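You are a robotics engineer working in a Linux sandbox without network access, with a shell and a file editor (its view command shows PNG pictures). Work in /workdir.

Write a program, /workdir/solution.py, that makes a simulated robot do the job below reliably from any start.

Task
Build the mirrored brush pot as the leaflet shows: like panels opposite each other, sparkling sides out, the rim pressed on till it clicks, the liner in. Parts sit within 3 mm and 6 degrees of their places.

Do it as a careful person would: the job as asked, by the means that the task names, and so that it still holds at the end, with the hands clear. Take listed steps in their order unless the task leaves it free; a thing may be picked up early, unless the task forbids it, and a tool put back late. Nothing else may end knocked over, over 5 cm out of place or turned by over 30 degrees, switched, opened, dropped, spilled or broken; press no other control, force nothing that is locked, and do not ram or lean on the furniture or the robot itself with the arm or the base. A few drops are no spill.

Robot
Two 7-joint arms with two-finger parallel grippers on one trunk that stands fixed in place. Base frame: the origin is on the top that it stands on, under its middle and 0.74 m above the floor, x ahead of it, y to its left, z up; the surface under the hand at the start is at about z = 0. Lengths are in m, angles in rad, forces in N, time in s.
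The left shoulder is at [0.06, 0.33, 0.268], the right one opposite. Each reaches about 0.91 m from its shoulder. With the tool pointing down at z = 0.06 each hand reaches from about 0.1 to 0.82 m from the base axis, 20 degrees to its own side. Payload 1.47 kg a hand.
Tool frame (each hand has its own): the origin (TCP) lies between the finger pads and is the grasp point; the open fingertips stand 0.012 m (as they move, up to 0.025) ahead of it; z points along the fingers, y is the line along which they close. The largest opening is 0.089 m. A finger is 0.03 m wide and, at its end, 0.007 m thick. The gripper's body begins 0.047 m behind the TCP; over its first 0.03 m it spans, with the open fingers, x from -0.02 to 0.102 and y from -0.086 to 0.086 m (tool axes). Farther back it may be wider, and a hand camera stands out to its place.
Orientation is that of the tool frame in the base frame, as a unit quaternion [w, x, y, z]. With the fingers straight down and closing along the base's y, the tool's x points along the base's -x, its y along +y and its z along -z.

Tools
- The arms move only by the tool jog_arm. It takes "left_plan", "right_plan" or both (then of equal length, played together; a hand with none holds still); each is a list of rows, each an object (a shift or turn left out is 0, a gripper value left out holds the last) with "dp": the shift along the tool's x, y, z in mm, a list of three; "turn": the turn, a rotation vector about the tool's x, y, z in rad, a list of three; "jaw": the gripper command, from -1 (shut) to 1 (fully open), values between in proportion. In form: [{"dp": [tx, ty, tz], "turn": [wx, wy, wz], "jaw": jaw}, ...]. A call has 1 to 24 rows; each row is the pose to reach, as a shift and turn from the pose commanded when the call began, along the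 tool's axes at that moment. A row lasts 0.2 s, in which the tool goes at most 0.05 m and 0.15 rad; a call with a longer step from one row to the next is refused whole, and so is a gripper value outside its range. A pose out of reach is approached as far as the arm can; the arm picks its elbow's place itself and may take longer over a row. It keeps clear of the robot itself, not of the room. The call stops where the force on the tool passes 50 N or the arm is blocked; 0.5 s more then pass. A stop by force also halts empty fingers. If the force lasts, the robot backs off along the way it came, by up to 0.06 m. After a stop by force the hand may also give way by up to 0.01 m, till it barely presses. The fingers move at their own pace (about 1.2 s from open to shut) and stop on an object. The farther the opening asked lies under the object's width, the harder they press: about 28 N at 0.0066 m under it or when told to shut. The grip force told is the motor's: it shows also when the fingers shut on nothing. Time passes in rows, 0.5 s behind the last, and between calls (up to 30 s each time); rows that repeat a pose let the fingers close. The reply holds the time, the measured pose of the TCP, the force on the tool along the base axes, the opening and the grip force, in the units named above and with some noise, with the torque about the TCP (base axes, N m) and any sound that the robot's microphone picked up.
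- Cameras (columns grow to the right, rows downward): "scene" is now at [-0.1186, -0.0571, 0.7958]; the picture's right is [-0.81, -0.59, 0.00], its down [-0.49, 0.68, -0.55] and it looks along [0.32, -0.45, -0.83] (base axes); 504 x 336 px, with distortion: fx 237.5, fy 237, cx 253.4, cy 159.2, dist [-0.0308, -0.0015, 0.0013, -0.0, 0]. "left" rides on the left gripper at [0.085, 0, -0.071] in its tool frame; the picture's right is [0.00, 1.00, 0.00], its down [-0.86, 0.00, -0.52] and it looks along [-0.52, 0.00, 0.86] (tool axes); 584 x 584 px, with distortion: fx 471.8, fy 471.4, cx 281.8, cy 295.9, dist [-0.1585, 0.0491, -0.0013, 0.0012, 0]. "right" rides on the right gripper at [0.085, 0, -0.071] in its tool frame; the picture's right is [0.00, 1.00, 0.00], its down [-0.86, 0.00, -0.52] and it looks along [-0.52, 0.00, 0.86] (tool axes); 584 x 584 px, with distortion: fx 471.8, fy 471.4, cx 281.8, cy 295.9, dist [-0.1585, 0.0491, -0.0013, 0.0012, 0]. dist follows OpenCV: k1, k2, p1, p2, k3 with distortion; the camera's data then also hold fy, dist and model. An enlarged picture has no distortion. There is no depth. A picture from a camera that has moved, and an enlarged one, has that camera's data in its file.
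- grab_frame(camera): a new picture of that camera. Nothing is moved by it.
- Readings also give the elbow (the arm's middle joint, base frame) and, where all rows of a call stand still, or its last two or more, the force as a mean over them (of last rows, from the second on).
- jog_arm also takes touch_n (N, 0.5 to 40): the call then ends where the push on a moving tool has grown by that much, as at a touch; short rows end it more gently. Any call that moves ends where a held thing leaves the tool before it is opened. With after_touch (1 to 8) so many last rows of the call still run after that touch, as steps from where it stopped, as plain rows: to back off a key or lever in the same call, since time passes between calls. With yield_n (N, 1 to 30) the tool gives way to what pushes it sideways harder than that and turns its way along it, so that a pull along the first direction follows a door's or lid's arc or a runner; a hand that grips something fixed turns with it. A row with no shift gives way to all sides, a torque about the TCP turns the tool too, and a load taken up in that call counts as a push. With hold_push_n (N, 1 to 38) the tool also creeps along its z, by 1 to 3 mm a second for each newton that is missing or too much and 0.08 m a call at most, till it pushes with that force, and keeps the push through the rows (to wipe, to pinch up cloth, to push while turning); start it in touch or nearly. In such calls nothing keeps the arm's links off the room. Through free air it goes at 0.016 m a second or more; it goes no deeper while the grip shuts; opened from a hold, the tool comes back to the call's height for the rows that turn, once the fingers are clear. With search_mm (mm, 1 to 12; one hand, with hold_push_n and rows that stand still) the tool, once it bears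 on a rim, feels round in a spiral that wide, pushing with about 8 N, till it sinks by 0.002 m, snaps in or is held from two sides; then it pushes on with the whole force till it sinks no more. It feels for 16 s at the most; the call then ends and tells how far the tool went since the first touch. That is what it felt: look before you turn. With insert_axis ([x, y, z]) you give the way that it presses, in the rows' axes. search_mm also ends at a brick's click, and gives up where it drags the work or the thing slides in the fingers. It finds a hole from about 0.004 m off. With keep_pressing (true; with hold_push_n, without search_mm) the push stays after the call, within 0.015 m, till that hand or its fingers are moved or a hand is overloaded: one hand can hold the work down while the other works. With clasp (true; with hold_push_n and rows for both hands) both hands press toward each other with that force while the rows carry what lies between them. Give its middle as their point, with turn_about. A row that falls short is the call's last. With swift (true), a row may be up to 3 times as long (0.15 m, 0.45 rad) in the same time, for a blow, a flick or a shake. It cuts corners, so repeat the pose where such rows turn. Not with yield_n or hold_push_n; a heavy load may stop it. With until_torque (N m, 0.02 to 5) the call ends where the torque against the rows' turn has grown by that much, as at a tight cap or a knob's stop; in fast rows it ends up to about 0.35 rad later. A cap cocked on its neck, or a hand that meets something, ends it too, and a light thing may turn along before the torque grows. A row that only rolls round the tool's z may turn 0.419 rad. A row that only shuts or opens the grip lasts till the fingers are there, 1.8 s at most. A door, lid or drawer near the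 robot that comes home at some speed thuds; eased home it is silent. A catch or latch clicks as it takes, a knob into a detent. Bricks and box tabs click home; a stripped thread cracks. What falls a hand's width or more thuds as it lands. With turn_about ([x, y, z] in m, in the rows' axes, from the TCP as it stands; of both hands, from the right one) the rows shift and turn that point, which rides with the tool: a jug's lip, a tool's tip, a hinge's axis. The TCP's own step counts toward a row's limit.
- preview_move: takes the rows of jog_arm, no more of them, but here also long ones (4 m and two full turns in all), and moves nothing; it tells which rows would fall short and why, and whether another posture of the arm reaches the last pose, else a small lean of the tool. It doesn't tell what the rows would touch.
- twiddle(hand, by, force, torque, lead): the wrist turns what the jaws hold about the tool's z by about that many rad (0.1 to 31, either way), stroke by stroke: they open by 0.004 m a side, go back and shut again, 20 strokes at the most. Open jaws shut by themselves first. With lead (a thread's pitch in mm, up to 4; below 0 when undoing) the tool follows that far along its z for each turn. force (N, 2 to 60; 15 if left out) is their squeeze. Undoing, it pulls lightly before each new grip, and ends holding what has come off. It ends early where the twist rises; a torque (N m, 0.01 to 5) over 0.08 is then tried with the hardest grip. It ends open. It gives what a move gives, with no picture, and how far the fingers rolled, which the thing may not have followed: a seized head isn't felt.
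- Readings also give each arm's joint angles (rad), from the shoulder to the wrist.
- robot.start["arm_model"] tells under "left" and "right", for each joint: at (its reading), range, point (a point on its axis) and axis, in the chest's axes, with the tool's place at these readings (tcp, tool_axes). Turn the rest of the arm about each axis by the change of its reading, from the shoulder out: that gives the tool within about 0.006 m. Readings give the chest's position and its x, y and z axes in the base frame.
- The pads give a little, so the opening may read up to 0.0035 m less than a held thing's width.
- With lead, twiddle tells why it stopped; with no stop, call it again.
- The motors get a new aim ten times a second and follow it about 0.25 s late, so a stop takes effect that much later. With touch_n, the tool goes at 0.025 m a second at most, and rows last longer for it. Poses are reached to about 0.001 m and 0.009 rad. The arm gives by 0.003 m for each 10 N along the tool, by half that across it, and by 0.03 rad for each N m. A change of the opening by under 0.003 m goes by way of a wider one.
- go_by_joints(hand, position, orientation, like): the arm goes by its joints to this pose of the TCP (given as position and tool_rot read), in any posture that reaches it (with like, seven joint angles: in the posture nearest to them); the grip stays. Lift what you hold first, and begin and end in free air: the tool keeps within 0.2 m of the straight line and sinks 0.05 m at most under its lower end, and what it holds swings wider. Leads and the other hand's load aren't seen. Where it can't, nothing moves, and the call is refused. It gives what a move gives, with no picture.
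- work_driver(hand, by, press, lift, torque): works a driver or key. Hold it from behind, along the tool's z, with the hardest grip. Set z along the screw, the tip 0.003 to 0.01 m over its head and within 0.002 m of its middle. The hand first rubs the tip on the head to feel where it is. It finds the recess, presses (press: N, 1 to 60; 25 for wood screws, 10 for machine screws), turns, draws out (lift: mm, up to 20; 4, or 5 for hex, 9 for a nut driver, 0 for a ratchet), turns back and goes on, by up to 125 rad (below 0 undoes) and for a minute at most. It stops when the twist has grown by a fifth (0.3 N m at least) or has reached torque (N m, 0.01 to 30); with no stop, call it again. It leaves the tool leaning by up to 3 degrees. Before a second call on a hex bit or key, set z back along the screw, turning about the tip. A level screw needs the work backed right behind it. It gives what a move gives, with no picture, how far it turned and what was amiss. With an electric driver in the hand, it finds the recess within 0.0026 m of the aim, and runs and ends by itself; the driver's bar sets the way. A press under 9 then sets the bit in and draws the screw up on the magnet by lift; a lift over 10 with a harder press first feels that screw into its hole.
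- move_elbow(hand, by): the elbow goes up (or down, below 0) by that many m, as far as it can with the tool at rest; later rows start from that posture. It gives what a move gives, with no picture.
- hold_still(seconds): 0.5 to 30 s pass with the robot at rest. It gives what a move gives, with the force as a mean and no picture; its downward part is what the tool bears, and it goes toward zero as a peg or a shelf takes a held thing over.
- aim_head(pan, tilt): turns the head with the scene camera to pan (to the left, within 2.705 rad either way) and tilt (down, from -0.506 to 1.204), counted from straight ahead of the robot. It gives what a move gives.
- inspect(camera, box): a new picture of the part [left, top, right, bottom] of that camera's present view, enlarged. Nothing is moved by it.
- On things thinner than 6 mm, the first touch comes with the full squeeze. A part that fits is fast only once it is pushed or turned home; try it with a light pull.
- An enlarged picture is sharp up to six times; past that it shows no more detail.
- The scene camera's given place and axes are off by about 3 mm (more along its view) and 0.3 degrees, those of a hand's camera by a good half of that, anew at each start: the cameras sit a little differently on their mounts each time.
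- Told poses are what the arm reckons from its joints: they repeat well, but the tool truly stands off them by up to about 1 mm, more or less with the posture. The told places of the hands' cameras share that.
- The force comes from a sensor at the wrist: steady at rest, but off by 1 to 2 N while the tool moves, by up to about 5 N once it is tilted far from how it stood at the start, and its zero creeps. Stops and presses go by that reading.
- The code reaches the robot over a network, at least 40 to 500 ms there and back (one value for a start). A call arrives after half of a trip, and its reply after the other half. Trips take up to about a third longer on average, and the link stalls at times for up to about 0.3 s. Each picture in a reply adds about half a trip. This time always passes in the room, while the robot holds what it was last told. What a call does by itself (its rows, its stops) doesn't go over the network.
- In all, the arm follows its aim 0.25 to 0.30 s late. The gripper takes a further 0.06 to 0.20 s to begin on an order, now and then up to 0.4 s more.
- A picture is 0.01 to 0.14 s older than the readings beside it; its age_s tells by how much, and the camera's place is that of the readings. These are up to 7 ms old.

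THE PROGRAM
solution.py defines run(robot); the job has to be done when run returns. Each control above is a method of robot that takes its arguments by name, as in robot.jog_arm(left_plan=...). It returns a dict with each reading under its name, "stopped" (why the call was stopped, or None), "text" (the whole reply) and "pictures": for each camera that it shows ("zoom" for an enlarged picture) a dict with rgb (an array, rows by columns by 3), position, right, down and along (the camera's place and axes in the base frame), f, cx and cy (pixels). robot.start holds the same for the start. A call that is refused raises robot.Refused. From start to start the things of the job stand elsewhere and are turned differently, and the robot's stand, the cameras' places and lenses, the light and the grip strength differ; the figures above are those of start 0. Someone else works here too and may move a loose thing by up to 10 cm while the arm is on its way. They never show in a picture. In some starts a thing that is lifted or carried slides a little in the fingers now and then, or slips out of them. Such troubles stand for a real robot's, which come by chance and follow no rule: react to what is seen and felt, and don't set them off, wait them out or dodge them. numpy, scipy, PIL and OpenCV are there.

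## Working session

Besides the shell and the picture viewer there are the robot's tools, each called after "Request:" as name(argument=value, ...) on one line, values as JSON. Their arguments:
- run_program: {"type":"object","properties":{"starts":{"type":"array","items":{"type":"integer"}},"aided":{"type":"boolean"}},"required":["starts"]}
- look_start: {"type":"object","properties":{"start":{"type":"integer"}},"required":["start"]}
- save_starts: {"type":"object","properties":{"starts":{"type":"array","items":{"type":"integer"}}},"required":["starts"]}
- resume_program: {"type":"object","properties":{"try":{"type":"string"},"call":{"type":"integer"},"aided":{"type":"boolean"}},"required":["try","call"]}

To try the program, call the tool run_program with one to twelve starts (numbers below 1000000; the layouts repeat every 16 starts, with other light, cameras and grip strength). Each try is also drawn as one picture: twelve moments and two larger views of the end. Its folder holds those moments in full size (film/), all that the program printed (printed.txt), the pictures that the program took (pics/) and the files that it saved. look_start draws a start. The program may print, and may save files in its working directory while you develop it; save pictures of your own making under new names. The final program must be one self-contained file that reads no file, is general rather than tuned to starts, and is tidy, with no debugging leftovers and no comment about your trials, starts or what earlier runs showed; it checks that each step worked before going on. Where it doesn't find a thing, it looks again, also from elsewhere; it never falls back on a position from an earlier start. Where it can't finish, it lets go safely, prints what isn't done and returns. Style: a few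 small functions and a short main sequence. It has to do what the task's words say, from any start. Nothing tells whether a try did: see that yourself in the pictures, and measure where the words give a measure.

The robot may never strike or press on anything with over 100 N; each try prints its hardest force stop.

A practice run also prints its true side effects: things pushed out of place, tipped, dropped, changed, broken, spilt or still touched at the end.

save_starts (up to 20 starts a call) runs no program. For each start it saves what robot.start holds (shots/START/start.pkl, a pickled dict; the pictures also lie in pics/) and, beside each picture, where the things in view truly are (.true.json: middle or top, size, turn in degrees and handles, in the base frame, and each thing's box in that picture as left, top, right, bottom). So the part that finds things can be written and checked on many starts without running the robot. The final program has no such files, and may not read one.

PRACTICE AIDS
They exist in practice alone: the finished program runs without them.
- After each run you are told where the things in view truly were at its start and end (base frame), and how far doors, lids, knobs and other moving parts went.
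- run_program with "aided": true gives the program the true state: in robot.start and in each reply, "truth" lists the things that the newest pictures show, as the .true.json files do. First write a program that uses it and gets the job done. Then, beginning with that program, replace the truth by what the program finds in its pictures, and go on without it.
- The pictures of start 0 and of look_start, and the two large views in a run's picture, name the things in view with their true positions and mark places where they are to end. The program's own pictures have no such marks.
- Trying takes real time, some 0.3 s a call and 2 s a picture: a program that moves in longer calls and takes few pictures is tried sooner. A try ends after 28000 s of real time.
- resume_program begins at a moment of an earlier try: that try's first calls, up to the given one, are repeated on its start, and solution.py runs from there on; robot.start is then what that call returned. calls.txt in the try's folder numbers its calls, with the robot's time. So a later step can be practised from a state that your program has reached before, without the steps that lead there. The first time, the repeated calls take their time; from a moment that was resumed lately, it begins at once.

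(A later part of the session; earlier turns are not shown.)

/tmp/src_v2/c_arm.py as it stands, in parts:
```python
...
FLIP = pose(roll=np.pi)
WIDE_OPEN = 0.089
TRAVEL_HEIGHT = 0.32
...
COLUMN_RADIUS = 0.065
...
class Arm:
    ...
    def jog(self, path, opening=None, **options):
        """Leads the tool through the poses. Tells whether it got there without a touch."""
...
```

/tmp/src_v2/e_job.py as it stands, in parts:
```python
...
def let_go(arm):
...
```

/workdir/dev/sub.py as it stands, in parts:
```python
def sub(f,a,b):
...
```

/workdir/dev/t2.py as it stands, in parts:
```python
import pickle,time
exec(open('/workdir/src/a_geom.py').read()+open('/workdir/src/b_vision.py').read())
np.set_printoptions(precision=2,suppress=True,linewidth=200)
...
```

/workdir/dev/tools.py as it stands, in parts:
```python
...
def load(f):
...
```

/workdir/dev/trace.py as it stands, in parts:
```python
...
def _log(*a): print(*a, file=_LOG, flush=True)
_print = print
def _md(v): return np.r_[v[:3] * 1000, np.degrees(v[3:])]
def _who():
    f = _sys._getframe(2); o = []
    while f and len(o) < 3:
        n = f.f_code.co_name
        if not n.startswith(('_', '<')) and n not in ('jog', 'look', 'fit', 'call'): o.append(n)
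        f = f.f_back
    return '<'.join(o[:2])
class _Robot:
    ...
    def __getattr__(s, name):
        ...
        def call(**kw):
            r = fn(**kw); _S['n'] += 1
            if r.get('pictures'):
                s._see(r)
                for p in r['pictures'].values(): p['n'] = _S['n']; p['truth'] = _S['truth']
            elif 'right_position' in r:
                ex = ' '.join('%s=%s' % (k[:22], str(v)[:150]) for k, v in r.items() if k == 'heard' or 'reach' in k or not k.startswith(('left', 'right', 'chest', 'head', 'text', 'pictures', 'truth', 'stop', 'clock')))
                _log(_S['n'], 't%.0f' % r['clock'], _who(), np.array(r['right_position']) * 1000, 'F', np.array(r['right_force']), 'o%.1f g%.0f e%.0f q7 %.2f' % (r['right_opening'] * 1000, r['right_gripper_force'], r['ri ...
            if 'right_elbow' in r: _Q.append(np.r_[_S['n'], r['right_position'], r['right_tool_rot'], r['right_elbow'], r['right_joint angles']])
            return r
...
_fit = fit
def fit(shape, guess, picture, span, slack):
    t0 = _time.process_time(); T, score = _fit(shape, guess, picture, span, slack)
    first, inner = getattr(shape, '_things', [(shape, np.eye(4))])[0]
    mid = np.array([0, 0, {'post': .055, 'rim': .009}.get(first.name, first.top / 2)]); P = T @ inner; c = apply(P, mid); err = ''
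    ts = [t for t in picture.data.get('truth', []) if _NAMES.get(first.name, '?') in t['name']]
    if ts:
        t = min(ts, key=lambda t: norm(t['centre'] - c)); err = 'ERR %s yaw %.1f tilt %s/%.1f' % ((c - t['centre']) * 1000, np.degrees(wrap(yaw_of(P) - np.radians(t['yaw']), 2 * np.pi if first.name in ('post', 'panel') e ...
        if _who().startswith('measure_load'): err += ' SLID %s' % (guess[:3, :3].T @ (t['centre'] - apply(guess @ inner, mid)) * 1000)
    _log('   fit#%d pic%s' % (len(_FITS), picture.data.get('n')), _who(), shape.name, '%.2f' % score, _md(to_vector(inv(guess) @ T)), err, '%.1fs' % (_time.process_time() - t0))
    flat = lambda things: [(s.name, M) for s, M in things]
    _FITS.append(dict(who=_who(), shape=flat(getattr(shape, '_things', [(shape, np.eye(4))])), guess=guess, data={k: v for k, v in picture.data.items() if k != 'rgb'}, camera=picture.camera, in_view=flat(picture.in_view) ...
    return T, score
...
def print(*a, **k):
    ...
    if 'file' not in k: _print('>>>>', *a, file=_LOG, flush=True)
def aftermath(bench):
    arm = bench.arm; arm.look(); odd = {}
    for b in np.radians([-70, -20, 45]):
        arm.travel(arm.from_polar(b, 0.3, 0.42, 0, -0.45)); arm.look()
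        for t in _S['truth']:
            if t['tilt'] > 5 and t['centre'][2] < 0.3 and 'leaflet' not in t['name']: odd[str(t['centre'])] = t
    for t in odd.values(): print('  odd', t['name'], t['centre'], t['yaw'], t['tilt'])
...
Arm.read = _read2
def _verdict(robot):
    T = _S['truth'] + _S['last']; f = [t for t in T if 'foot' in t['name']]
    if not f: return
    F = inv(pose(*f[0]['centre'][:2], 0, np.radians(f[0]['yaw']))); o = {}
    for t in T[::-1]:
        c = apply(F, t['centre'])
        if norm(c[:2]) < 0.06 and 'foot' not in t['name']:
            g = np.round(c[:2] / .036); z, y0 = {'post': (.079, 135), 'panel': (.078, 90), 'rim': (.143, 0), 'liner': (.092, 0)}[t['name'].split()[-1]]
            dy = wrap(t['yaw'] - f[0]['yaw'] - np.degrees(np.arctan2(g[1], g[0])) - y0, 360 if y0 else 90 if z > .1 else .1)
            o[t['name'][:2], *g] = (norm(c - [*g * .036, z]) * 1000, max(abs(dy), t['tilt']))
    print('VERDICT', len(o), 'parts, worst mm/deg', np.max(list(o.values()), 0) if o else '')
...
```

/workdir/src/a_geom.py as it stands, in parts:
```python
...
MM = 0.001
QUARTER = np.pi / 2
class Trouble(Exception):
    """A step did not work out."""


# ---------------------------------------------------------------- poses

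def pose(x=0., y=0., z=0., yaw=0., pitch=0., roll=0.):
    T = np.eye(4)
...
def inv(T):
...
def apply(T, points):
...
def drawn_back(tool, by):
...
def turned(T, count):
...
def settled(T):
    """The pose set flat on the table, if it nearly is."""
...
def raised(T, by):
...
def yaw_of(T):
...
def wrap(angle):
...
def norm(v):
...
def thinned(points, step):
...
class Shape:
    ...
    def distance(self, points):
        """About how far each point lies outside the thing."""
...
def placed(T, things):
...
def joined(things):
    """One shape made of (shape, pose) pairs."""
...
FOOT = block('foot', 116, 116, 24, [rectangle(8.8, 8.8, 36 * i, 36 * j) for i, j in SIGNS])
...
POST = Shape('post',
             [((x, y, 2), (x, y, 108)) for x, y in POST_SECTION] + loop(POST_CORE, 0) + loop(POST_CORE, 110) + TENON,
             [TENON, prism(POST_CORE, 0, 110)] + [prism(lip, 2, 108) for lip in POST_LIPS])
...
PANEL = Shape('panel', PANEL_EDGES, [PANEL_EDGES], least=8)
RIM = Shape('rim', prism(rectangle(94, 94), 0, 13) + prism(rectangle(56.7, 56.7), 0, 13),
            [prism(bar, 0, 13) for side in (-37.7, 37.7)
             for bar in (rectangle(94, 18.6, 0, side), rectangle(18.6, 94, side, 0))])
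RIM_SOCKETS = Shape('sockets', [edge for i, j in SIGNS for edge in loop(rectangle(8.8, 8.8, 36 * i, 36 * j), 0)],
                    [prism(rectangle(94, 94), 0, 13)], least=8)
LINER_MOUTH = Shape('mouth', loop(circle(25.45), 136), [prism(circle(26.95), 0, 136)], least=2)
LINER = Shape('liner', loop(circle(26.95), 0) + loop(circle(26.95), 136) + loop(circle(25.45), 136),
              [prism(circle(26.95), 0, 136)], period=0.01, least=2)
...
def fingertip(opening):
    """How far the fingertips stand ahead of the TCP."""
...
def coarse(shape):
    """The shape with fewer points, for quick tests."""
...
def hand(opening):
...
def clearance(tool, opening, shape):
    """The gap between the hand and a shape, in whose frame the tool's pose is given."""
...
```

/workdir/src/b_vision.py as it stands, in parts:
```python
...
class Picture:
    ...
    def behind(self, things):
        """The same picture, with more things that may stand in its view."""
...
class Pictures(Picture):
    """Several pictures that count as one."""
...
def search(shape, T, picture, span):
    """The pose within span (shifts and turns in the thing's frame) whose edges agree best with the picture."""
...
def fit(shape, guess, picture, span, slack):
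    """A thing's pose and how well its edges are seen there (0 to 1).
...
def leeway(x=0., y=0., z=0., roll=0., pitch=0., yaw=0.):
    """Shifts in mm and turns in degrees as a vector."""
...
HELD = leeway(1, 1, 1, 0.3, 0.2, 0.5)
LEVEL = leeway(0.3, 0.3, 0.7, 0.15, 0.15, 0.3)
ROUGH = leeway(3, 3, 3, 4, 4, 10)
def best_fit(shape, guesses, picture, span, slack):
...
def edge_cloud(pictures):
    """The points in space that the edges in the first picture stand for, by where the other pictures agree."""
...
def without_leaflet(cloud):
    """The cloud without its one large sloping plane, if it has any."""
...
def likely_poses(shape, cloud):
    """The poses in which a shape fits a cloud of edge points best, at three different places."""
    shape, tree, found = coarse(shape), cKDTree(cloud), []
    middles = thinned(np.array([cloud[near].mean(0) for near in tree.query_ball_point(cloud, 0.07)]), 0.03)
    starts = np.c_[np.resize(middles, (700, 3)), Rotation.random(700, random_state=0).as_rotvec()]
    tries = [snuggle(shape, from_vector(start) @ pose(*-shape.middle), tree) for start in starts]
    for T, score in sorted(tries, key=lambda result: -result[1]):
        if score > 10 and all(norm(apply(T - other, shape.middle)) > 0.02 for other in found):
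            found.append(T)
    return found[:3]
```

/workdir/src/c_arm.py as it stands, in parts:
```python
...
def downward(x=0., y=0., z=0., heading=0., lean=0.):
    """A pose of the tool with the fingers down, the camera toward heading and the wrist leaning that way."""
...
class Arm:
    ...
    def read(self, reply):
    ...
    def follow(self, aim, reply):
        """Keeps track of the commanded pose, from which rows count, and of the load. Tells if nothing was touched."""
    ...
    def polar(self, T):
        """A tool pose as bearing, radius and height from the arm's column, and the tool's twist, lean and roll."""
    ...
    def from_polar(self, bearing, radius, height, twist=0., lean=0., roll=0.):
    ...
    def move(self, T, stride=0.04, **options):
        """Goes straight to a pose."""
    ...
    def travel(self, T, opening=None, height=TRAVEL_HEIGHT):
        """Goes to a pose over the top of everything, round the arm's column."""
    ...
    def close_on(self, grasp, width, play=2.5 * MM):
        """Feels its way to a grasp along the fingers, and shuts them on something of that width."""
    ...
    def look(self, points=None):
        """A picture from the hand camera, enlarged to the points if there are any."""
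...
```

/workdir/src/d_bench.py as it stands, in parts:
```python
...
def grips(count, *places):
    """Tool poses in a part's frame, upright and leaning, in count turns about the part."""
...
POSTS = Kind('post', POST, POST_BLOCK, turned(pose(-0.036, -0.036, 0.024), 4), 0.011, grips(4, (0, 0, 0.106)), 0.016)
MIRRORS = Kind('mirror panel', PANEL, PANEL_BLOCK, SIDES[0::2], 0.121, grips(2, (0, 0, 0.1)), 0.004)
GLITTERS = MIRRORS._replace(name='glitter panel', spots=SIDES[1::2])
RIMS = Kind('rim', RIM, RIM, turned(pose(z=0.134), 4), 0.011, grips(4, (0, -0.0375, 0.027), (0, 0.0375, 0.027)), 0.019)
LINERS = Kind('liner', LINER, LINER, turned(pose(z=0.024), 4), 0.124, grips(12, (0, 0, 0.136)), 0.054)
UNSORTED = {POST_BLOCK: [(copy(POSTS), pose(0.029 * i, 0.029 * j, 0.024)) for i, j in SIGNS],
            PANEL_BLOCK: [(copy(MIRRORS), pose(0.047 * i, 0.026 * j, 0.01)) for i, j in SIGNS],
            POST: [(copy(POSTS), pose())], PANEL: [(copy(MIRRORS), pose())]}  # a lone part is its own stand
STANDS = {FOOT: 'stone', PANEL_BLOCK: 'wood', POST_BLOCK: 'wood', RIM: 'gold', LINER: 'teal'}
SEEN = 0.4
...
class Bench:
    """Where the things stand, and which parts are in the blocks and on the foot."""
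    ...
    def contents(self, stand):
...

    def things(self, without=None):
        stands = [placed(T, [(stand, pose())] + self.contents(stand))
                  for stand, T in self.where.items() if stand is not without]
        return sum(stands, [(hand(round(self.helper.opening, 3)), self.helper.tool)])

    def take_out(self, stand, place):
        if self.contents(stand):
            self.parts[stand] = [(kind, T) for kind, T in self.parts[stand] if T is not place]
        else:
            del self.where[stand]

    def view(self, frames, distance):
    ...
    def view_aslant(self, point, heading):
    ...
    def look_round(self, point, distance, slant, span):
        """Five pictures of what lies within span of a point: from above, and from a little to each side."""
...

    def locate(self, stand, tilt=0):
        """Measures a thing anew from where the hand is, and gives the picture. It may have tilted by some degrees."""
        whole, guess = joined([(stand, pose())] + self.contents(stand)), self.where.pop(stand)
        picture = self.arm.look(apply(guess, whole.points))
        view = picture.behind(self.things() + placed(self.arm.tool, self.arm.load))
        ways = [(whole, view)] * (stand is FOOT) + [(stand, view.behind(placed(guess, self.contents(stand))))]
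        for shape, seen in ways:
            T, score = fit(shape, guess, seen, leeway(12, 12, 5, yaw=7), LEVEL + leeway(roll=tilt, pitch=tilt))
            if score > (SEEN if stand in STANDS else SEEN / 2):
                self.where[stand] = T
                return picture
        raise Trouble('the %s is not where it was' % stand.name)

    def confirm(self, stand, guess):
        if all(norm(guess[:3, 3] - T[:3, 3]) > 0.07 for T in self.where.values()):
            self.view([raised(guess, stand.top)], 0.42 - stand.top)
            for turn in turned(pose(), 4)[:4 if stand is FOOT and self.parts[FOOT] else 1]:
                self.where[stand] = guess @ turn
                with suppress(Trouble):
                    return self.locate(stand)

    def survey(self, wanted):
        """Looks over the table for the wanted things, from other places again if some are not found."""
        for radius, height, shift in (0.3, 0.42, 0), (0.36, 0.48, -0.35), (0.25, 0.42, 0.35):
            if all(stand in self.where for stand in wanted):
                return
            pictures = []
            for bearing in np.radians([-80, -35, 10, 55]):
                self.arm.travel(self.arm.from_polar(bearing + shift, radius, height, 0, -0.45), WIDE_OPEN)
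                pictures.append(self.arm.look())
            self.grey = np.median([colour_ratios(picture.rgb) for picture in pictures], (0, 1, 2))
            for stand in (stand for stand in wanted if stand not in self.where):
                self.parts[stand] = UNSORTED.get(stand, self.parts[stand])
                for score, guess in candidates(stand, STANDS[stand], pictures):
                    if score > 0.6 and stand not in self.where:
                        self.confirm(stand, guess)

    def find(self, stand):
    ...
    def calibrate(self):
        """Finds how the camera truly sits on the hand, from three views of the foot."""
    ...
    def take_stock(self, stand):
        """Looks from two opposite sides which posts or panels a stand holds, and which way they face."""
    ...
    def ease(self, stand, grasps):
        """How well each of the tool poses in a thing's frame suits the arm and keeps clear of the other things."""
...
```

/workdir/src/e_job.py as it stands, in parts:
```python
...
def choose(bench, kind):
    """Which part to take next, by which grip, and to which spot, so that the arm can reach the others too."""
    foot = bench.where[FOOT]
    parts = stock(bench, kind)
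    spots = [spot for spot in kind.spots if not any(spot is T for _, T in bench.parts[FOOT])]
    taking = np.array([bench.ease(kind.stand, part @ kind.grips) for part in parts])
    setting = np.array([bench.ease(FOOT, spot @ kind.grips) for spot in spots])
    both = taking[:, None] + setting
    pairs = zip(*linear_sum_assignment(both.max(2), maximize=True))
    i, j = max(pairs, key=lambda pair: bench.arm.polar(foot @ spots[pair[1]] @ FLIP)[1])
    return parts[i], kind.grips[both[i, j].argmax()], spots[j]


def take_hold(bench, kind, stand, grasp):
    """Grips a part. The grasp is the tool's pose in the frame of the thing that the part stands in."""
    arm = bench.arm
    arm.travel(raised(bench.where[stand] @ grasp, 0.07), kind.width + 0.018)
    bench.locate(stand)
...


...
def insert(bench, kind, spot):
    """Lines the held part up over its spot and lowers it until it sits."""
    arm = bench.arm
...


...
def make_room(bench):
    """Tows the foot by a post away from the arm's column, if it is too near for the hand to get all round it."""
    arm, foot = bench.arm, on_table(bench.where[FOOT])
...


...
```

```bash
cd /workdir && cat > /tmp/p.py <<'EOF'
exec(open('/workdir/dev/sub.py').read())
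D='src/d_bench.py'
s=open(D).read(); i=s.index('    def locate('); j=s.index('    def survey(')
s=s[:i]+'''    def locate(self, stand, tilt=0):
        """Measures a thing anew from where the hand is, and gives the picture. It may have tilted by some degrees."""
        guess, span, slack = self.where.pop(stand), leeway(12, 12, 5, yaw=7), LEVEL + leeway(roll=tilt, pitch=tilt)
        picture = self.arm.look(apply(guess, self.whole(stand).points))
        view = picture.behind(self.things() + placed(self.arm.tool, self.arm.load))
        T, score = fit(stand, guess, view.behind(placed(guess, self.contents(stand))), span, slack)
        if stand is FOOT:
            with_parts = fit(self.whole(FOOT), guess, view, span, slack)
            T, score = with_parts if with_parts[1] > min(score - 0.2, 0.55) else (T, score)
        if score < (SEEN if stand in STANDS else SEEN / 2):
            raise Trouble('the %s is not where it was' % stand.name)
        self.where[stand] = T
        return picture

    def confirm(self, stand, guess):
        """Has a close look at where a thing seems to stand."""
        self.view([raised(guess, stand.top)], 0.42 - stand.top)
        self.where[stand] = guess
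        with suppress(Trouble):
            picture = self.locate(stand)
            if stand is FOOT:
                turns = self.where[FOOT] @ turned(pose(), 4)
                self.where[FOOT] = best_fit(self.whole(FOOT), turns, picture, leeway(2, 2, 2), LEVEL)[0]

'''+s[j:]
open(D,'w').write(s)
sub(D,'''                    if score > 0.6 and stand not in self.where:
''','''                    free = all(norm(guess[:3, 3] - T[:3, 3]) > 0.07 for T in self.where.values())
                    if score > 0.6 and free and stand not in self.where:
''')
sub(D,'''    def things(self, without=None):
        stands = [placed(T, [(stand, pose())] + self.contents(stand))
                  for stand, T in self.where.items() if stand is not without]
        return sum(stands, [(hand(round(self.helper.opening, 3)), self.helper.tool)])
''','''    def whole(self, stand):
        return joined([(stand, pose())] + self.contents(stand))

    def things(self, without=None):
        stands = [(self.whole(stand), T) for stand, T in self.where.items() if stand is not without]
        return stands + [(hand(round(self.helper.opening, 3)), self.helper.tool)]

    def stock(self, stand, kind):
        return [T for other, T in self.parts[stand] if other is kind and stand in self.where]
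''')
EOF
python3 /tmp/p.py
git mv 2>/dev/null; rm src/e_job.py
cat > src/e_handle.py <<'EOF'


# ---------------------------------------------------------------- handling the parts

def choose(bench, kind, stand):
    """Which part to take next, by which grip, and to which spot, so that the arm can reach the others too."""
    places = bench.stock(stand, kind)
    spots = [spot for spot in kind.spots if not any(spot is T for _, T in bench.parts[FOOT])]
    taking = np.array([bench.ease(stand, place @ kind.grips) for place in places])
    setting = np.array([bench.ease(FOOT, spot @ kind.grips) for spot in spots])
    both = taking[:, None] + setting
    pairs = zip(*linear_sum_assignment(both.max(2), maximize=True))
    i, j = max(pairs, key=lambda pair: bench.arm.polar(bench.where[FOOT] @ spots[pair[1]] @ FLIP)[1])
    return places[i], kind.grips[both[i, j].argmax()], spots[j]


def take_hold(bench, stand, grasp, width, spare=0.018):
    """Grips a part. The grasp is the tool's pose in the frame of the thing that the part stands in."""
    bench.arm.travel(drawn_back(bench.find(stand) @ grasp, 0.07), width + spare)
    bench.locate(stand)
    bench.arm.close_on(settled(bench.where[stand]) @ grasp, width)


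def square_up(bench, grasps, width, spare=0.018):
    """Centres a part on the foot by closing the fingers on it, in the handiest of the grasps."""
    take_hold(bench, FOOT, grasps[np.argmax(bench.ease(FOOT, grasps))], width, spare)
    bench.arm.let_go()


def measure_load(arm):
    """The pose of the held part in the tool's frame, seen anew since it may have slid or swung."""
    (shape, held), load = arm.load[0], joined(arm.load)
    picture = arm.look(apply(arm.tool, load.points))
    between_fingers = search(load, arm.tool, picture, leeway(y=2, roll=0.6))
    slides = [raised(between_fingers, -slid) for slid in (0, 0.008, 0.016, 0.024)]
    T, score = best_fit(load, slides, picture, leeway(2, 0, 5), HELD)
    swung, swung_score = best_fit(load, [T, between_fingers], picture, leeway(3, 0, 3, pitch=10), HELD)
    if swung_score > score + 0.04:
        T, score = swung, swung_score
    if score > SEEN / 2:
        arm.load = [(shape, inv(arm.tool) @ T @ held)]
    return arm.load[0][1]


def clicked(arm):
    """Whether the rim has been heard to snap on, and not to come off again."""
    return [sound for sound in arm.sounds if sound in ('snap', 'pop')][-1:] == ['snap']


def insert(bench, kind, spot):
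    """Lines the held part up over its spot and lowers it until it sits."""
    arm = bench.arm
    short = 0.011 if kind is LINERS else 0  # the rim is in the way of the fingers
    for x, y in (0, 0), (0, 0), (1.3, 0), (-1.3, 0), (0, 1.3), (0, -1.3):
        grip = inv(arm.load[0][1])
        arm.travel(raised(bench.find(FOOT) @ spot @ grip, kind.depth + 0.03), height=grip[2, 3] + 0.215)
        held = measure_load(arm)
        with suppress(Trouble):
            bench.locate(FOOT)
        if FOOT in bench.where:
            seat = settled(bench.where[FOOT]) @ spot @ pose(x * MM, y * MM) @ inv(held)
            arm.move(raised(seat, kind.depth + 0.004))
            heights = np.arange(kind.depth + 0.003, short - 0.006, -0.0015)
            arm.jog([raised(seat, height) for k, height in enumerate(heights)
                     if k < 13 or k % 30 == 0 or height < short + 0.006], touch_n=7)
            if clicked(arm) if kind is RIMS else arm.tool[2, 3] - seat[2, 3] < short + min(kind.depth / 2, 0.02):
                return
            arm.move(raised(seat, kind.depth + 0.015), 0.01)
    raise Trouble('it does not go in')


def sits(bench, stand, kind, place):
    """Whether a part is seen at its place in a stand, from where the hand is."""
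    bench.locate(stand)
    T = bench.where[stand] @ place
    picture = bench.arm.look(apply(T, kind.shape.points)).behind(bench.things())
    found, score = fit(kind.shape, T, picture, leeway(1, 1, 6, roll=2), leeway(1, 1, 1, 0.5, 0.5, 2))
    return score > SEEN and (np.abs(apply(found - T, kind.shape.middle)) < (3 * MM, 3 * MM, 5 * MM)).all()


def sits_after_all(bench, stand, kind, place):
    """Whether a part is seen at its place in a stand, from one side or the other."""
    for side in -QUARTER, QUARTER:
        T = bench.find(stand) @ place
        bench.view_aslant(apply(T, kind.shape.middle), yaw_of(T) + side)
        if sits(bench, stand, kind, place):
            return True
    return False


def worst_lean(bench):
    """How far the most crooked post on the foot leans, and its spot turned so that it leans along y."""
    picture, leans = bench.locate(FOOT), [(0, None)]
    for spot in bench.stock(FOOT, POSTS):
        T, others = bench.where[FOOT] @ spot, [part for part in bench.contents(FOOT) if part[1] is not spot]
        found, score = fit(POST, T, picture.behind(placed(bench.where[FOOT], others)), leeway(roll=6, pitch=6), LEVEL)
        if score > SEEN:
            leans += zip(np.abs(inv(T) @ found)[:2, 2], (spot @ pose(yaw=QUARTER), spot))
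    return max(leans, key=lambda entry: entry[0])


def straighten(bench):
    """Sets posts upright by their tenons, if they are seen to lean in their sockets."""
    for _ in range(0 if clicked(bench.arm) else 6):
        lean, spot = worst_lean(bench)
        if lean < 0.025:
            return
        square_up(bench, spot @ grips(2, (0, 0, 0.138)), 0.008, 0.028)


def make_room(bench):
    """Tows the foot by a post away from the arm's column, if it is too near for the hand to get all round it."""
    arm, foot = bench.arm, settled(bench.find(FOOT))
    outward = foot[:3, 3] - arm.base[:3, 3]
    if norm(outward) > 0.17:
        return
    way = max(((foot @ turn)[:3, 0] for turn in turned(pose(), 4)), key=lambda axis: axis @ outward)
    grasps = [grasp for grasp in bench.stock(FOOT, POSTS)[0] @ POSTS.grips if abs((foot @ grasp)[:3, 1] @ way) > 0.9]
    take_hold(bench, FOOT, grasps[np.argmax(bench.ease(FOOT, grasps))], POSTS.width)
    length = min((0.18 - norm(outward)) * norm(outward) / (way @ outward), 0.04)
    start = raised(arm.aim, 0.0015)
    arm.move(start)
    arm.move(pose(*way * (length + 0.005)) @ start, 0.003, touch_n=20)
    arm.move(pose(*way * -0.002) @ arm.aim)
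    bench.where[FOOT] = pose(*(arm.tool - start)[:2, 3]) @ foot
    arm.move(raised(arm.aim, -0.0015))
    arm.let_go()
    square_up(bench, grasps, POSTS.width)
EOF
cat > src/f_stray.py <<'EOF'


# ---------------------------------------------------------------- parts that have gone astray

def upside_down(shape):
    return pose(*2 * shape.middle, yaw=QUARTER * (shape is POST), roll=np.pi)


# ways: the poses in which it has the same outline; pinches: where to pick it up, each with the width along its y;
# hold: the left hand's grip and its width; mark: what tells one end from the other
Handling = namedtuple('Handling', 'ways pinches hold mark')
HANDLING = {
    POST: Handling(turned(pose(), 4) + turned(upside_down(POST), 4), [(pose(z=z), 0.016) for z in (0.075, 0.1)],
                   (downward(0.008, 0, 0.018, lean=QUARTER), 0.016), None),
    PANEL: Handling(turned(pose(), 2) + turned(upside_down(PANEL), 2),
                    [(pose(z=z, yaw=QUARTER), 0.062) for z in (0.075, 0.09)] + [(pose(0.012, 0, 0.088), 0.004)],
                    (downward(0.02, 0, 0.018, lean=QUARTER), 0.004), None),
    RIM: Handling(turned(pose(), 4), [(pose(0, 0.0375, 0.0065), 0.019), (pose(0, 0.0375, 0.008, roll=QUARTER), 0.016)],
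                  (downward(0.045, 0, 0.008, lean=QUARTER) @ pose(yaw=QUARTER), 0.016), RIM_SOCKETS),
    LINER: Handling(turned(pose(), 24), [(pose(z=z), 0.054) for z in (0.08, 0.115)],
                    (downward(0.008, 0, 0.02, lean=QUARTER), 0.054), LINER_MOUTH)}
MEETING = -1.08, 0.51, 0.28  # where the left hand takes a part: bearing, radius and height from its column
PARKING = -0.41, 0.33, 0.38


def unexplained(cloud, bench):
    """The points of a cloud that belong to nothing known, without lone specks."""
    known = joined(bench.things())
    outside = (known.distance(cloud) > MM) & (cKDTree(known.points).query(cloud)[0] > 6 * MM)
    cloud = thinned(cloud[outside & (norm(cloud[:, :2] - bench.arm.base[:2, 3]) > COLUMN_RADIUS)], 3 * MM)
    return cloud[cKDTree(cloud).query(cloud, 4)[0][:, 3] < 7 * MM]


def fit_anyhow(shape, guess, pictures):
    """A stray part's pose and how well it is seen, from several pictures."""
    return best_fit(shape, guess @ turned(pose(), 18 if shape is POST else 1), Pictures(pictures[1:]), ROUGH, ROUGH)


def mark_shows(bench, shape, T):
    """How clearly the end of a part shows what it should if the part lies that way round. A hidden end counts half."""
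    mark = HANDLING[shape].mark
    end = apply(T, mark.middle)
    x, y, z = (end - apply(T, shape.middle)) / norm(shape.middle)
    if z < -0.35:
        return 0.5
    bench.view_aslant(end, np.arctan2(y, x))
    return fit(mark, T, bench.arm.look(apply(T, mark.points)), leeway(3, 3), LEVEL + leeway(yaw=1))[1]


def find_stray(bench, shape, last_seen):
    """The pose of a part that lies anyhow, and the points of other unknown things round it."""
    bearing, radius = bench.arm.polar(last_seen)[:2]
    places = [(bearing, np.clip(radius, 0.24, 0.4)), *product(np.arange(-2, 2.1, 0.8), (0.24,)),
              *product((-1.6, -1., 0.9, 1.5), (0.45,))]
    points = np.array([bench.arm.from_polar(*place, 0)[:3, 3] for place in places])
    for point in points[np.argsort(norm(points - points[0]))]:
        pictures = bench.look_round(point, 0.4, 0.2, 0.3)
        clutter = unexplained(edge_cloud(pictures), bench)
        guesses = [fit_anyhow(shape, T, pictures) for T in likely_poses(shape, clutter)]
        for T in (T for T, score in sorted(guesses, key=lambda guess: -guess[1]) if score > SEEN / 2):
            T, score = fit_anyhow(shape, T, bench.look_round(apply(T, shape.middle), 0.33, 0.25, 0.07))
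            if score > SEEN:
                if HANDLING[shape].mark:
                    T = max((T, T @ upside_down(shape)), key=lambda way: mark_shows(bench, shape, way))
                return T, clutter[shape.distance(apply(inv(T), clutter)) > 6 * MM]
    raise Lost('it is nowhere to be seen')


def stray_grips(shape):
    """All the ways to pinch a part: the tool's pose in its frame, the width, and how deep the fingers reach."""
    handling = HANDLING[shape]
    for way, (pinch, width), depth in product(handling.ways, handling.pinches, (0.0015, 0.006, 0.014)):
        for pitch, side in product(np.arange(24) * np.pi / 12, (0, np.pi)):
            yield way @ pinch @ pose(pitch=pitch) @ pose(z=depth - fingertip(width), yaw=side), width, depth


def best_grip(bench, shape, T, clutter):
    """The grip on a stray part that suits the arm best and keeps clear of the table and of everything else."""
    around = coarse(joined(bench.things()))
    around.points = np.vstack([around.points, clutter[clutter[:, 2] > 3 * MM]])
    floor = min(apply(T, shape.points)[:, 2].min(), 0) - MM

    def merit(grip, width, depth):
        tool, opening = T @ grip, width + 0.012
        gap = min(clearance(tool, opening, around), clearance(grip, opening, shape) + 2 * MM, 5 * MM)
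        sunk = max(floor - apply(tool, hand(width).points)[:, 2].min(), 0)
        return bench.arm.ease(tool) + 8 * gap - 40 * sunk + depth - 0.1 * norm(grip[:3, 3] - shape.middle)

    return max((entry for entry in stray_grips(shape) if (T @ entry[0])[2, 2] < -0.65), key=lambda e: merit(*e))[:2]


def meeting_poses(bench, shape, held):
    """Poses of the right and the left hand in which a part can pass between them, and the left one's afterward."""
    arm, (hold, width) = bench.arm, HANDLING[shape].hold
    rolls = [bench.helper.from_polar(*MEETING, np.pi, QUARTER) @ pose(yaw=k * np.pi / 8) for k in range(-6, 7)]

    def merit(giving, taking):
        gap = clearance(inv(taking) @ giving, round(arm.opening + 0.015, 3), hand(width + 0.02))
        return arm.ease(giving) + 4 * min(gap, 0.015)

    pairs = [(taking @ inv(hold) @ way @ inv(held), k) for k, taking in enumerate(rolls) for way in HANDLING[shape].ways]
    giving, first = max((pair for pair in pairs if pair[0][2, 2] < -0.3), key=lambda pair: merit(pair[0], rolls[pair[1]]))
    last = np.argmax([(taking @ inv(hold))[2, 2] for taking in rolls])
    return giving, [rolls[k] for k in np.linspace(first, last, abs(last - first) + 1, dtype=int)]


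def park(helper):
    if helper.opening < 0.08:
        helper.let_go(0.1)
    helper.travel(helper.from_polar(*PARKING, QUARTER), WIDE_OPEN, PARKING[2])
EOF
cat > src/g_main.py <<'EOF'


# ---------------------------------------------------------------- the job

class Errand:
    """One part on its way to the foot. Each step returns the step that is to follow."""

    def __init__(self, bench, kind):
        self.bench, self.arm, self.helper, self.kind = bench, bench.arm, bench.helper, kind
        self.home, self.spot, self.last_seen = None, None, bench.arm.tool

    def fetch(self):
        """Takes the part from its stand, or back from the left hand."""
        bench, kind = self.bench, self.kind
        stand = kind.shape if self.helper.load else kind.stand
        bench.where.update(placed(self.helper.tool, self.helper.load))
        bench.find(FOOT)
        bench.survey([stand])
        if stand in bench.where and not bench.stock(stand, kind):
            bench.take_stock(stand)
        if not bench.stock(stand, kind):
            return self.fetch if self.helper.load else self.retrieve
        place, grip, spot = choose(bench, kind, stand)
        take_hold(bench, stand, place @ grip, kind.width)
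        self.home, self.spot = place if bench.contents(stand) else None, spot
        self.arm.load = [(kind.shape, inv(grip))]
        bench.take_out(stand, place)
        if self.helper.load:
            park(self.helper)
        self.arm.move(raised(self.arm.aim, 0.03), 0.006)
        return self.set_in

    def set_in(self):
        insert(self.bench, self.kind, self.spot)
        self.last_seen = self.arm.tool
        self.arm.let_go()
        straighten(self.bench)
        return None if sits(self.bench, FOOT, self.kind, self.spot) else self.look_for

    def look_for(self):
        """Looks whether the part has dropped into its spot or back into its stand."""
        bench, kind = self.bench, self.kind
        seated = sits_after_all(bench, FOOT, kind, self.spot) and (kind is not RIMS or clicked(self.arm))
        if not seated and self.home is not None and sits_after_all(bench, kind.stand, kind, self.home):
            bench.parts[kind.stand], self.spot = UNSORTED[kind.stand], None
            return self.fetch
        return None if seated else self.retrieve

    def retrieve(self):
        """Picks the part up from wherever it lies."""
        bench, arm, shape = self.bench, self.arm, self.kind.shape
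        T, clutter = find_stray(bench, shape, self.last_seen)
        if shape is self.kind.stand and T[2, 2] > 0.99:
            bench.where[shape] = T
            return self.fetch
        grip, width = best_grip(bench, shape, T, clutter)
        arm.travel(drawn_back(T @ grip, 0.07), width + 0.012)
        arm.close_on(T @ grip, width, 4 * MM)
        arm.load = [(shape, inv(grip))]
        arm.move(raised(arm.aim, 0.05), 0.006)
        return self.hand_over

    def hand_over(self):
        """Gives the part to the left hand, which turns it upright to be gripped anew."""
        arm, helper, shape = self.arm, self.helper, self.kind.shape
        hold, width = HANDLING[shape].hold
        arm.travel(meeting_poses(self.bench, *arm.load[0])[0])
        giving, turn = meeting_poses(self.bench, shape, measure_load(arm))
        arm.travel(giving)
        helper.travel(drawn_back(turn[0], 0.1), width + 0.02)
        helper.close_on(turn[0], width, 4 * MM)
        helper.load = [(shape, inv(hold))]
        arm.let_go(0.16)
        helper.jog(turn)
        self.bench.view([raised(self.bench.find(FOOT), 0.075)], 0.33)
        straighten(self.bench)
        return self.fetch

    def regroup(self):
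        """Frees the empty hands after a trouble, and goes on from where the part is now."""
        self.last_seen = self.arm.tool
        for arm in self.arm, self.helper:
            with suppress(Trouble):
                arm.jog([arm.aim] * 8)
        if not self.arm.load:
            self.arm.let_go()
        if not self.helper.load:
            park(self.helper)
        self.bench.forget(self.kind.shape)
        if self.arm.load or self.helper.load:
            return self.hand_over if self.arm.load else self.fetch
        if self.spot is None:
            self.bench.forget(self.kind.stand)
        return self.fetch if self.spot is None else self.look_for


def add(bench, kind):
    """Sets one more part on the foot."""
    errand = Errand(bench, kind)
    step = errand.fetch
    for _ in range(30):
        try:
            _log('== step', kind.name, step.__name__)
            step = step()
        except (Trouble, bench.arm.robot.Refused) as trouble:
            print('%s: %s' % (kind.name, trouble))
            step = errand.regroup
        if step is None:
            bench.parts[FOOT].append((kind, errand.spot))
            return
    raise Lost('it could not be set in')


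def run(robot):
    bench = Bench(robot)
    park(bench.helper)
    bench.survey(list(STANDS))
    bench.calibrate()
    for number, kind in enumerate([POSTS] * 4 + [MIRRORS] * 2 + [GLITTERS] * 2 + [RIMS, LINERS]):
        add(bench, kind)
        if number == 0:
            make_room(bench)
    for heading in 0, QUARTER:
        square_up(bench, turned(downward(z=0.173, heading=heading), 2), LINERS.width)
EOF
cat > /tmp/p.py <<'EOF'
exec(open('/workdir/dev/sub.py').read())
sub('src/a_geom.py','''    """A step did not work out."""
''','''    """A step did not work out."""


class Lost(Exception):
    """There is no way to go on."""
''')
sub('src/d_bench.py','''    def take_out(self, stand, place):
        if self.contents(stand):
            self.parts[stand] = [(kind, T) for kind, T in self.parts[stand] if T is not place]
        else:
            del self.where[stand]
''','''    def forget(self, stand):
        self.where.pop(stand, None)
        self.parts[stand] = UNSORTED.get(stand, self.parts[stand])

    def take_out(self, stand, place):
        if self.contents(stand):
            self.parts[stand] = [(kind, T) for kind, T in self.parts[stand] if T is not place]
        else:
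            self.forget(stand)
''')
sub('src/d_bench.py','''                self.parts[stand] = UNSORTED.get(stand, self.parts[stand])
                for score''','''                for score''')
sub('src/d_bench.py','''self.where.pop(stand), leeway''','''self.where[stand], leeway''')
sub('src/d_bench.py','''picture.behind(self.things() + placed(''','''picture.behind(self.things(without=stand) + placed(''')
sub('src/d_bench.py','''            raise Trouble('the %s is not where''','''            self.forget(stand)
            raise Trouble('the %s is not where''')
sub('src/b_vision.py','''    shape, tree, found = coarse(shape), cKDTree(cloud), []
''','''    cloud = without_leaflet(cloud) if len(cloud) > 400 else cloud
    if len(cloud) < 20:
        return []
    shape, tree, found = coarse(shape), cKDTree(cloud), []
''')
T='dev/trace.py'
s=open(T).read(); i=s.index('def aftermath'); j=s.index('def _verdict'); s=s[:i]+s[j:]
s=s.replace("""                _log(_S['n'], 't%.0f' % r['clock'], _who(), np.array(r['right_position']) * 1000, 'F', np.array(r['right_force']), 'o%.1f g%.0f e%.0f q7 %.2f' % (r['right_opening'] * 1000, r['right_gripper_force'], r['right_elbow'][2] * 1000, r['right_joint angles'][6]),""",
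"""                h = 'left_' if 'left_plan' in kw or kw.get('hand') == 'left' else 'right_'
                _log(_S['n'], 't%.0f' % r['clock'] + ' LEFT' * (h == 'left_'), _who(), np.array(r[h + 'position']) * 1000, 'F', np.array(r[h + 'force']), 'o%.1f g%.0f e%.0f q7 %.2f' % (r[h + 'opening'] * 1000, r[h + 'gripper_force'], r[h + 'elbow'][2] * 1000, r[h + 'joint angles'][6]),""")
s=s.replace("('jog', 'look', 'fit', 'call')","('jog', 'look', 'fit', 'call', 'best_fit')")
s=s.replace("T, score = _fit(shape, guess, picture, span, slack)\n","T, score = _fit(shape, guess, picture, span, slack)\n    return (T, score) if _S.get('quiet') else _note(shape, guess, picture, span, slack, T, score, t0)\n_best = best_fit\ndef best_fit(shape, guesses, picture, span, slack):\n    t0 = _time.process_time(); _S['quiet'] = 1; T, score = _best(shape, guesses, picture, span, slack); _S['quiet'] = 0\n    return _note(shape, guesses[0], picture, span, slack, T, score, t0)\ndef _note(shape, guess, picture, span, slack, T, score, t0):\n    many = getattr(picture, 'pictures', [picture]); picture = many[0]\n")
s=s.replace("flat = lambda things: [(s.name, M) for s, M in things]","flat = lambda things: [(s2.name, M @ M2) for s, M in things for s2, M2 in getattr(s, '_things', [(s, np.eye(4))])]")
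s=s.replace("span=span, slack=slack,","span=span, slack=slack, more=[({k: v for k, v in p.data.items() if k not in ('rgb', 'truth')}, p.camera, flat(p.in_view)) for p in many[1:]],")
s=s.replace("np.degrees(wrap(yaw_of(P) - np.radians(t['yaw']), ","np.degrees(_wrap(yaw_of(P) - np.radians(t['yaw']), ").replace("dy = wrap(","dy = _wrap(")
s=s.replace("def _md(v)","def _wrap(a, p): return (a + p / 2) % p - p / 2\ndef _md(v)")
open(T,'w').write(s)
EOF
python3 /tmp/p.py
cat > dev/inject.py <<'EOF'

_travel = Arm.travel; _PLAN = {}
def _travel2(s, T, opening=None, height=TRAVEL_HEIGHT):
    if 'rng' not in _PLAN and s.hand == 'right':
        _PLAN['rng'] = rng = np.random.default_rng(int(s.lens['rgb'].sum())); _PLAN['which'] = set(_WHICH(rng)); _PLAN['n'] = -1
    if s.load and _sys._getframe(1).f_code.co_name == 'insert' and _PLAN['n'] in _PLAN['which']:
        _PLAN['which'].discard(_PLAN['n']); u = _PLAN['rng'].uniform(-0.3, 1)
        if u < 0: s.move(raised(s.aim, (height - s.aim[2, 3]) * (1 + u / 0.3)))
        else:
            p = s.polar(s.aim) * (1 - u) + s.polar(T) * u; p[2] = height; _travel(s, s.from_polar(*p), height=height)
        s.load = []; s.grip(s.opening + 0.008); s.grip(0)
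        raise Trouble('INJECTED drop')
    _travel(s, T, opening, height)
Arm.travel = _travel2
_add = add
def add(bench, kind):
    _PLAN['n'] += 1; _add(bench, kind)
_WHICH = lambda rng: [rng.integers(0, 4), rng.integers(4, 8), 8, 9]
EOF
./mk.sh dev/trace.py dev/inject.py
```

```text
1304 solution.py
```

Request:
run_program(starts=[48,49,60], aided=true)

```text
start 48: the program ran to its end; ended at 737 s after 421 calls; force stops 0; side effects: pot post3 is still touched; picture: runs/025_start48/film.png
truly, at the start (base frame, m): stone pot foot middle [0.213, -0.393, 0.012], turned 106.0 degrees; grooved post middle [0.194, -0.213, 0.079], turned 177.0 degrees; crushed mirror panel middle [0.289, -0.536, 0.064], turned -107.0 degrees; grooved post middle [0.191, -0.271, 0.079], turned 177.0 degrees; glitter panel middle [0.259, -0.625, 0.064], turned -107.0 degrees; grooved post middle [0.252, -0.216, 0.079], turned 177.0 degrees; crushed mirror panel middle [0.339, -0.551, 0.064], turned -107.0 degrees; grooved post middle [0.249, -0.274, 0.079], turned 177.0 degrees; glitter panel middle [0.308, -0.64, 0.064], turned -107.0 degrees; teal pot liner middle [0.113, -0.635, 0.068], turned -17.0 degrees; square pot rim middle [0.082, -0.177, 0.009], turned -176.0 degrees; braced canvas middle [0.27, 0.045, 0.008], turned 0.0 degrees; panel block middle [0.299, -0.588, 0.017], turned -107.0 degrees; short frame moulding middle [0.275, 0.167, 0.011], turned -180.0 degrees; post block middle [0.221, -0.244, 0.012], turned -93.0 degrees; brush pot leaflet middle [0.545, -0.362, 0.133], turned -91.0 degrees
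truly, at the end (base frame, m): stone pot foot middle [0.23, -0.391, 0.012], turned 112.0 degrees; grooved post middle [0.25, -0.344, 0.079], turned -158.0 degrees; crushed mirror panel middle [0.289, -0.536, 0.064], turned -107.0 degrees; grooved post middle [0.21, -0.438, 0.079], turned 22.0 degrees; glitter panel middle [0.259, -0.625, 0.064], turned -107.0 degrees; grooved post middle [0.277, -0.411, 0.079], turned 112.0 degrees; crushed mirror panel middle [0.339, -0.551, 0.064], turned -107.0 degrees; grooved post middle [0.327, -0.113, 0.307], turned -62.0 degrees; glitter panel middle [0.308, -0.64, 0.064], turned -107.0 degrees; teal pot liner middle [0.113, -0.635, 0.068], turned -17.0 degrees; square pot rim middle [0.082, -0.177, 0.009], turned -176.0 degrees; braced canvas middle [0.27, 0.045, 0.008], turned 0.0 degrees; post block middle [0.221, -0.244, 0.012], turned -93.0 degrees; short frame moulding middle [0.275, 0.167, 0.011], turned -180.0 degrees; short frame moulding middle [0.275, 0.245, 0.011], turned -180.0 degrees; brush pot leaflet middle [0.55, -0.362, 0.133], turned -91.0 degrees
post: INJECTED drop
post: the fingers met something on their way
post: the fingers met something on their way
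post: the fingers met something on their way
post: the fingers met something on their way
post: the fingers met something on their way
post: the fingers met something on their way
post: the fingers met something on their way
post: the fingers met something on their way
post: the fingers met something on their way
post: the fingers met something on their way
post: the fingers met something on their way
post: the fingers met something on their way
post: the fingers met something on their way
Traceback (most recent call last):
  File "solution.py", line 1284, in run
    try: _run(_Robot(robot)); _verdict(robot)
         ~~~~^^^^^^^^^^^^^^^
  File "solution.py", line 1198, in run
    add(bench, kind)
    ~~~^^^^^^^^^^^^^
  File "solution.py", line 1303, in add
    _PLAN['n'] += 1; _add(bench, kind)
                     ~~~~^^^^^^^^^^^^^
  File "solution.py", line 1189, in add
    raise Lost('it could not be set in')
<run_path>.Lost: it could not be set in

start 49: the program ran to its end; ended at 1133 s after 484 calls; force stops 0; side effects: pot post0 is still touched; picture: runs/025_start49/film.png
truly, at the start (base frame, m): stone pot foot middle [0.206, -0.226, 0.012], turned -87.0 degrees; grooved post middle [0.116, -0.051, 0.079], turned -178.0 degrees; crushed mirror panel middle [0.226, -0.379, 0.064], turned -62.0 degrees; grooved post middle [0.118, -0.109, 0.079], turned -178.0 degrees; glitter panel middle [0.268, -0.463, 0.064], turned -62.0 degrees; grooved post middle [0.174, -0.049, 0.079], turned -178.0 degrees; crushed mirror panel middle [0.272, -0.354, 0.064], turned -62.0 degrees; grooved post middle [0.176, -0.107, 0.079], turned -178.0 degrees; glitter panel middle [0.314, -0.438, 0.064], turned -62.0 degrees; teal pot liner middle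 [0.134, -0.455, 0.068], turned 61.0 degrees; square pot rim middle [0.36, -0.019, 0.009], turned -113.0 degrees; brush pot leaflet middle [0.525, -0.368, 0.133], turned -96.0 degrees; braced canvas middle [0.27, 0.195, 0.008], turned 0.0 degrees; post block middle [0.146, -0.079, 0.012], turned -88.0 degrees; panel block middle [0.27, -0.409, 0.017], turned -62.0 degrees
truly, at the end (base frame, m): stone pot foot middle [0.206, -0.226, 0.012], turned -87.0 degrees; grooved post middle [0.291, -0.136, 0.312], turned 28.0 degrees; crushed mirror panel middle [0.226, -0.379, 0.064], turned -62.0 degrees; grooved post middle [0.24, -0.189, 0.079], turned -177.0 degrees; glitter panel middle [0.268, -0.463, 0.064], turned -62.0 degrees; grooved post middle [0.244, -0.26, 0.079], turned 93.0 degrees; crushed mirror panel middle [0.272, -0.354, 0.064], turned -62.0 degrees; grooved post middle [0.168, -0.192, 0.079], turned -91.0 degrees; glitter panel middle [0.314, -0.438, 0.064], turned -62.0 degrees; teal pot liner middle [0.134, -0.455, 0.068], turned 61.0 degrees; square pot rim middle [0.36, -0.019, 0.009], turned -113.0 degrees; post block middle [0.146, -0.079, 0.012], turned -88.0 degrees; brush pot leaflet middle [0.525, -0.368, 0.133], turned -96.0 degrees; braced canvas middle [0.27, 0.195, 0.008], turned 0.0 degrees; panel block middle [0.27, -0.409, 0.017], turned -62.0 degrees
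post: INJECTED drop
post: it found no way there; nothing moved
post: it found no way there; nothing moved
post: the fingers met something on their way
post: the fingers met something on their way
post: the fingers met something on their way
post: the fingers met something on their way
post: the fingers met something on their way
post: the fingers met something on their way
post: the fingers met something on their way
post: the fingers met something on their way
post: the fingers met something on their way
post: the fingers met something on their way
Traceback (most recent call last):
  File "solution.py", line 1284, in run
    try: _run(_Robot(robot)); _verdict(robot)
         ~~~~^^^^^^^^^^^^^^^
  File "solution.py", line 1198, in run
    add(bench, kind)
    ~~~^^^^^^^^^^^^^
  File "solution.py", line 1303, in add
    _PLAN['n'] += 1; _add(bench, kind)
                     ~~~~^^^^^^^^^^^^^
  File "solution.py", line 1189, in add
    raise Lost('it could not be set in')
<run_path>.Lost: it could not be set in

start 60: the program ran to its end; ended at 1336 s after 608 calls; force stops 0; side effects: none; picture: runs/025_start60/film.png
truly, at the start (base frame, m): stone pot foot middle [0.262, -0.439, 0.012], turned -77.0 degrees; grooved post middle [0.237, -0.259, 0.079], turned 170.0 degrees; crushed mirror panel middle [0.166, -0.624, 0.064], turned -73.0 degrees; grooved post middle [0.227, -0.316, 0.079], turned 170.0 degrees; glitter panel middle [0.191, -0.715, 0.064], turned -73.0 degrees; grooved post middle [0.294, -0.269, 0.079], turned 170.0 degrees; crushed mirror panel middle [0.215, -0.608, 0.064], turned -73.0 degrees; grooved post middle [0.284, -0.326, 0.079], turned 170.0 degrees; glitter panel middle [0.24, -0.699, 0.064], turned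 -73.0 degrees; teal pot liner middle [0.111, -0.488, 0.068], turned -170.0 degrees; square pot rim middle [0.147, -0.155, 0.009], turned -85.0 degrees; braced canvas middle [0.27, -0.005, 0.008], turned 0.0 degrees; panel block middle [0.203, -0.662, 0.017], turned -73.0 degrees; short frame moulding middle [0.275, 0.116, 0.011], turned 180.0 degrees; post block middle [0.26, -0.293, 0.012], turned -100.0 degrees; short frame moulding middle [0.275, 0.194, 0.011], turned 180.0 degrees
truly, at the end (base frame, m): stone pot foot middle [0.262, -0.439, 0.012], turned -77.0 degrees; grooved post middle [0.306, -0.466, 0.079], turned 103.0 degrees; crushed mirror panel middle [0.166, -0.624, 0.064], turned -73.0 degrees; grooved post middle [0.159, -0.289, 0.021], turned -106.0 degrees; glitter panel middle [0.191, -0.715, 0.064], turned -73.0 degrees; grooved post middle [0.294, -0.269, 0.079], turned 170.0 degrees; crushed mirror panel middle [0.215, -0.608, 0.064], turned -73.0 degrees; grooved post middle [0.284, -0.326, 0.079], turned 170.0 degrees; glitter panel middle [0.24, -0.699, 0.064], turned -73.0 degrees; teal pot liner middle [0.111, -0.488, 0.068], turned -170.0 degrees; square pot rim middle [0.147, -0.155, 0.009], turned -85.0 degrees; post block middle [0.261, -0.293, 0.012], turned -100.0 degrees; brush pot leaflet middle [0.515, -0.487, 0.133], turned -72.0 degrees; braced canvas middle [0.27, -0.005, 0.008], turned 0.0 degrees; panel block middle [0.203, -0.662, 0.017], turned -73.0 degrees; short frame moulding middle [0.275, 0.194, 0.011], turned 180.0 degrees
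post: INJECTED drop
post: the fingers met something on their way
post: the fingers met something on their way
post: the fingers met something on their way
post: the fingers met something on their way
post: the fingers met something on their way
post: the fingers met something on their way
post: the fingers met something on their way
post: the fingers met something on their way
post: the fingers met something on their way
Traceback (most recent call last):
  File "solution.py", line 1284, in run
    try: _run(_Robot(robot)); _verdict(robot)
         ~~~~^^^^^^^^^^^^^^^
  File "solution.py", line 1198, in run
    add(bench, kind)
    ~~~^^^^^^^^^^^^^
  File "solution.py", line 1303, in add
    _PLAN['n'] += 1; _add(bench, kind)
                     ~~~~^^^^^^^^^^^^^
  File "solution.py", line 1189, in add
    raise Lost('it could not be set in')
<run_path>.Lost: it could not be set in
```

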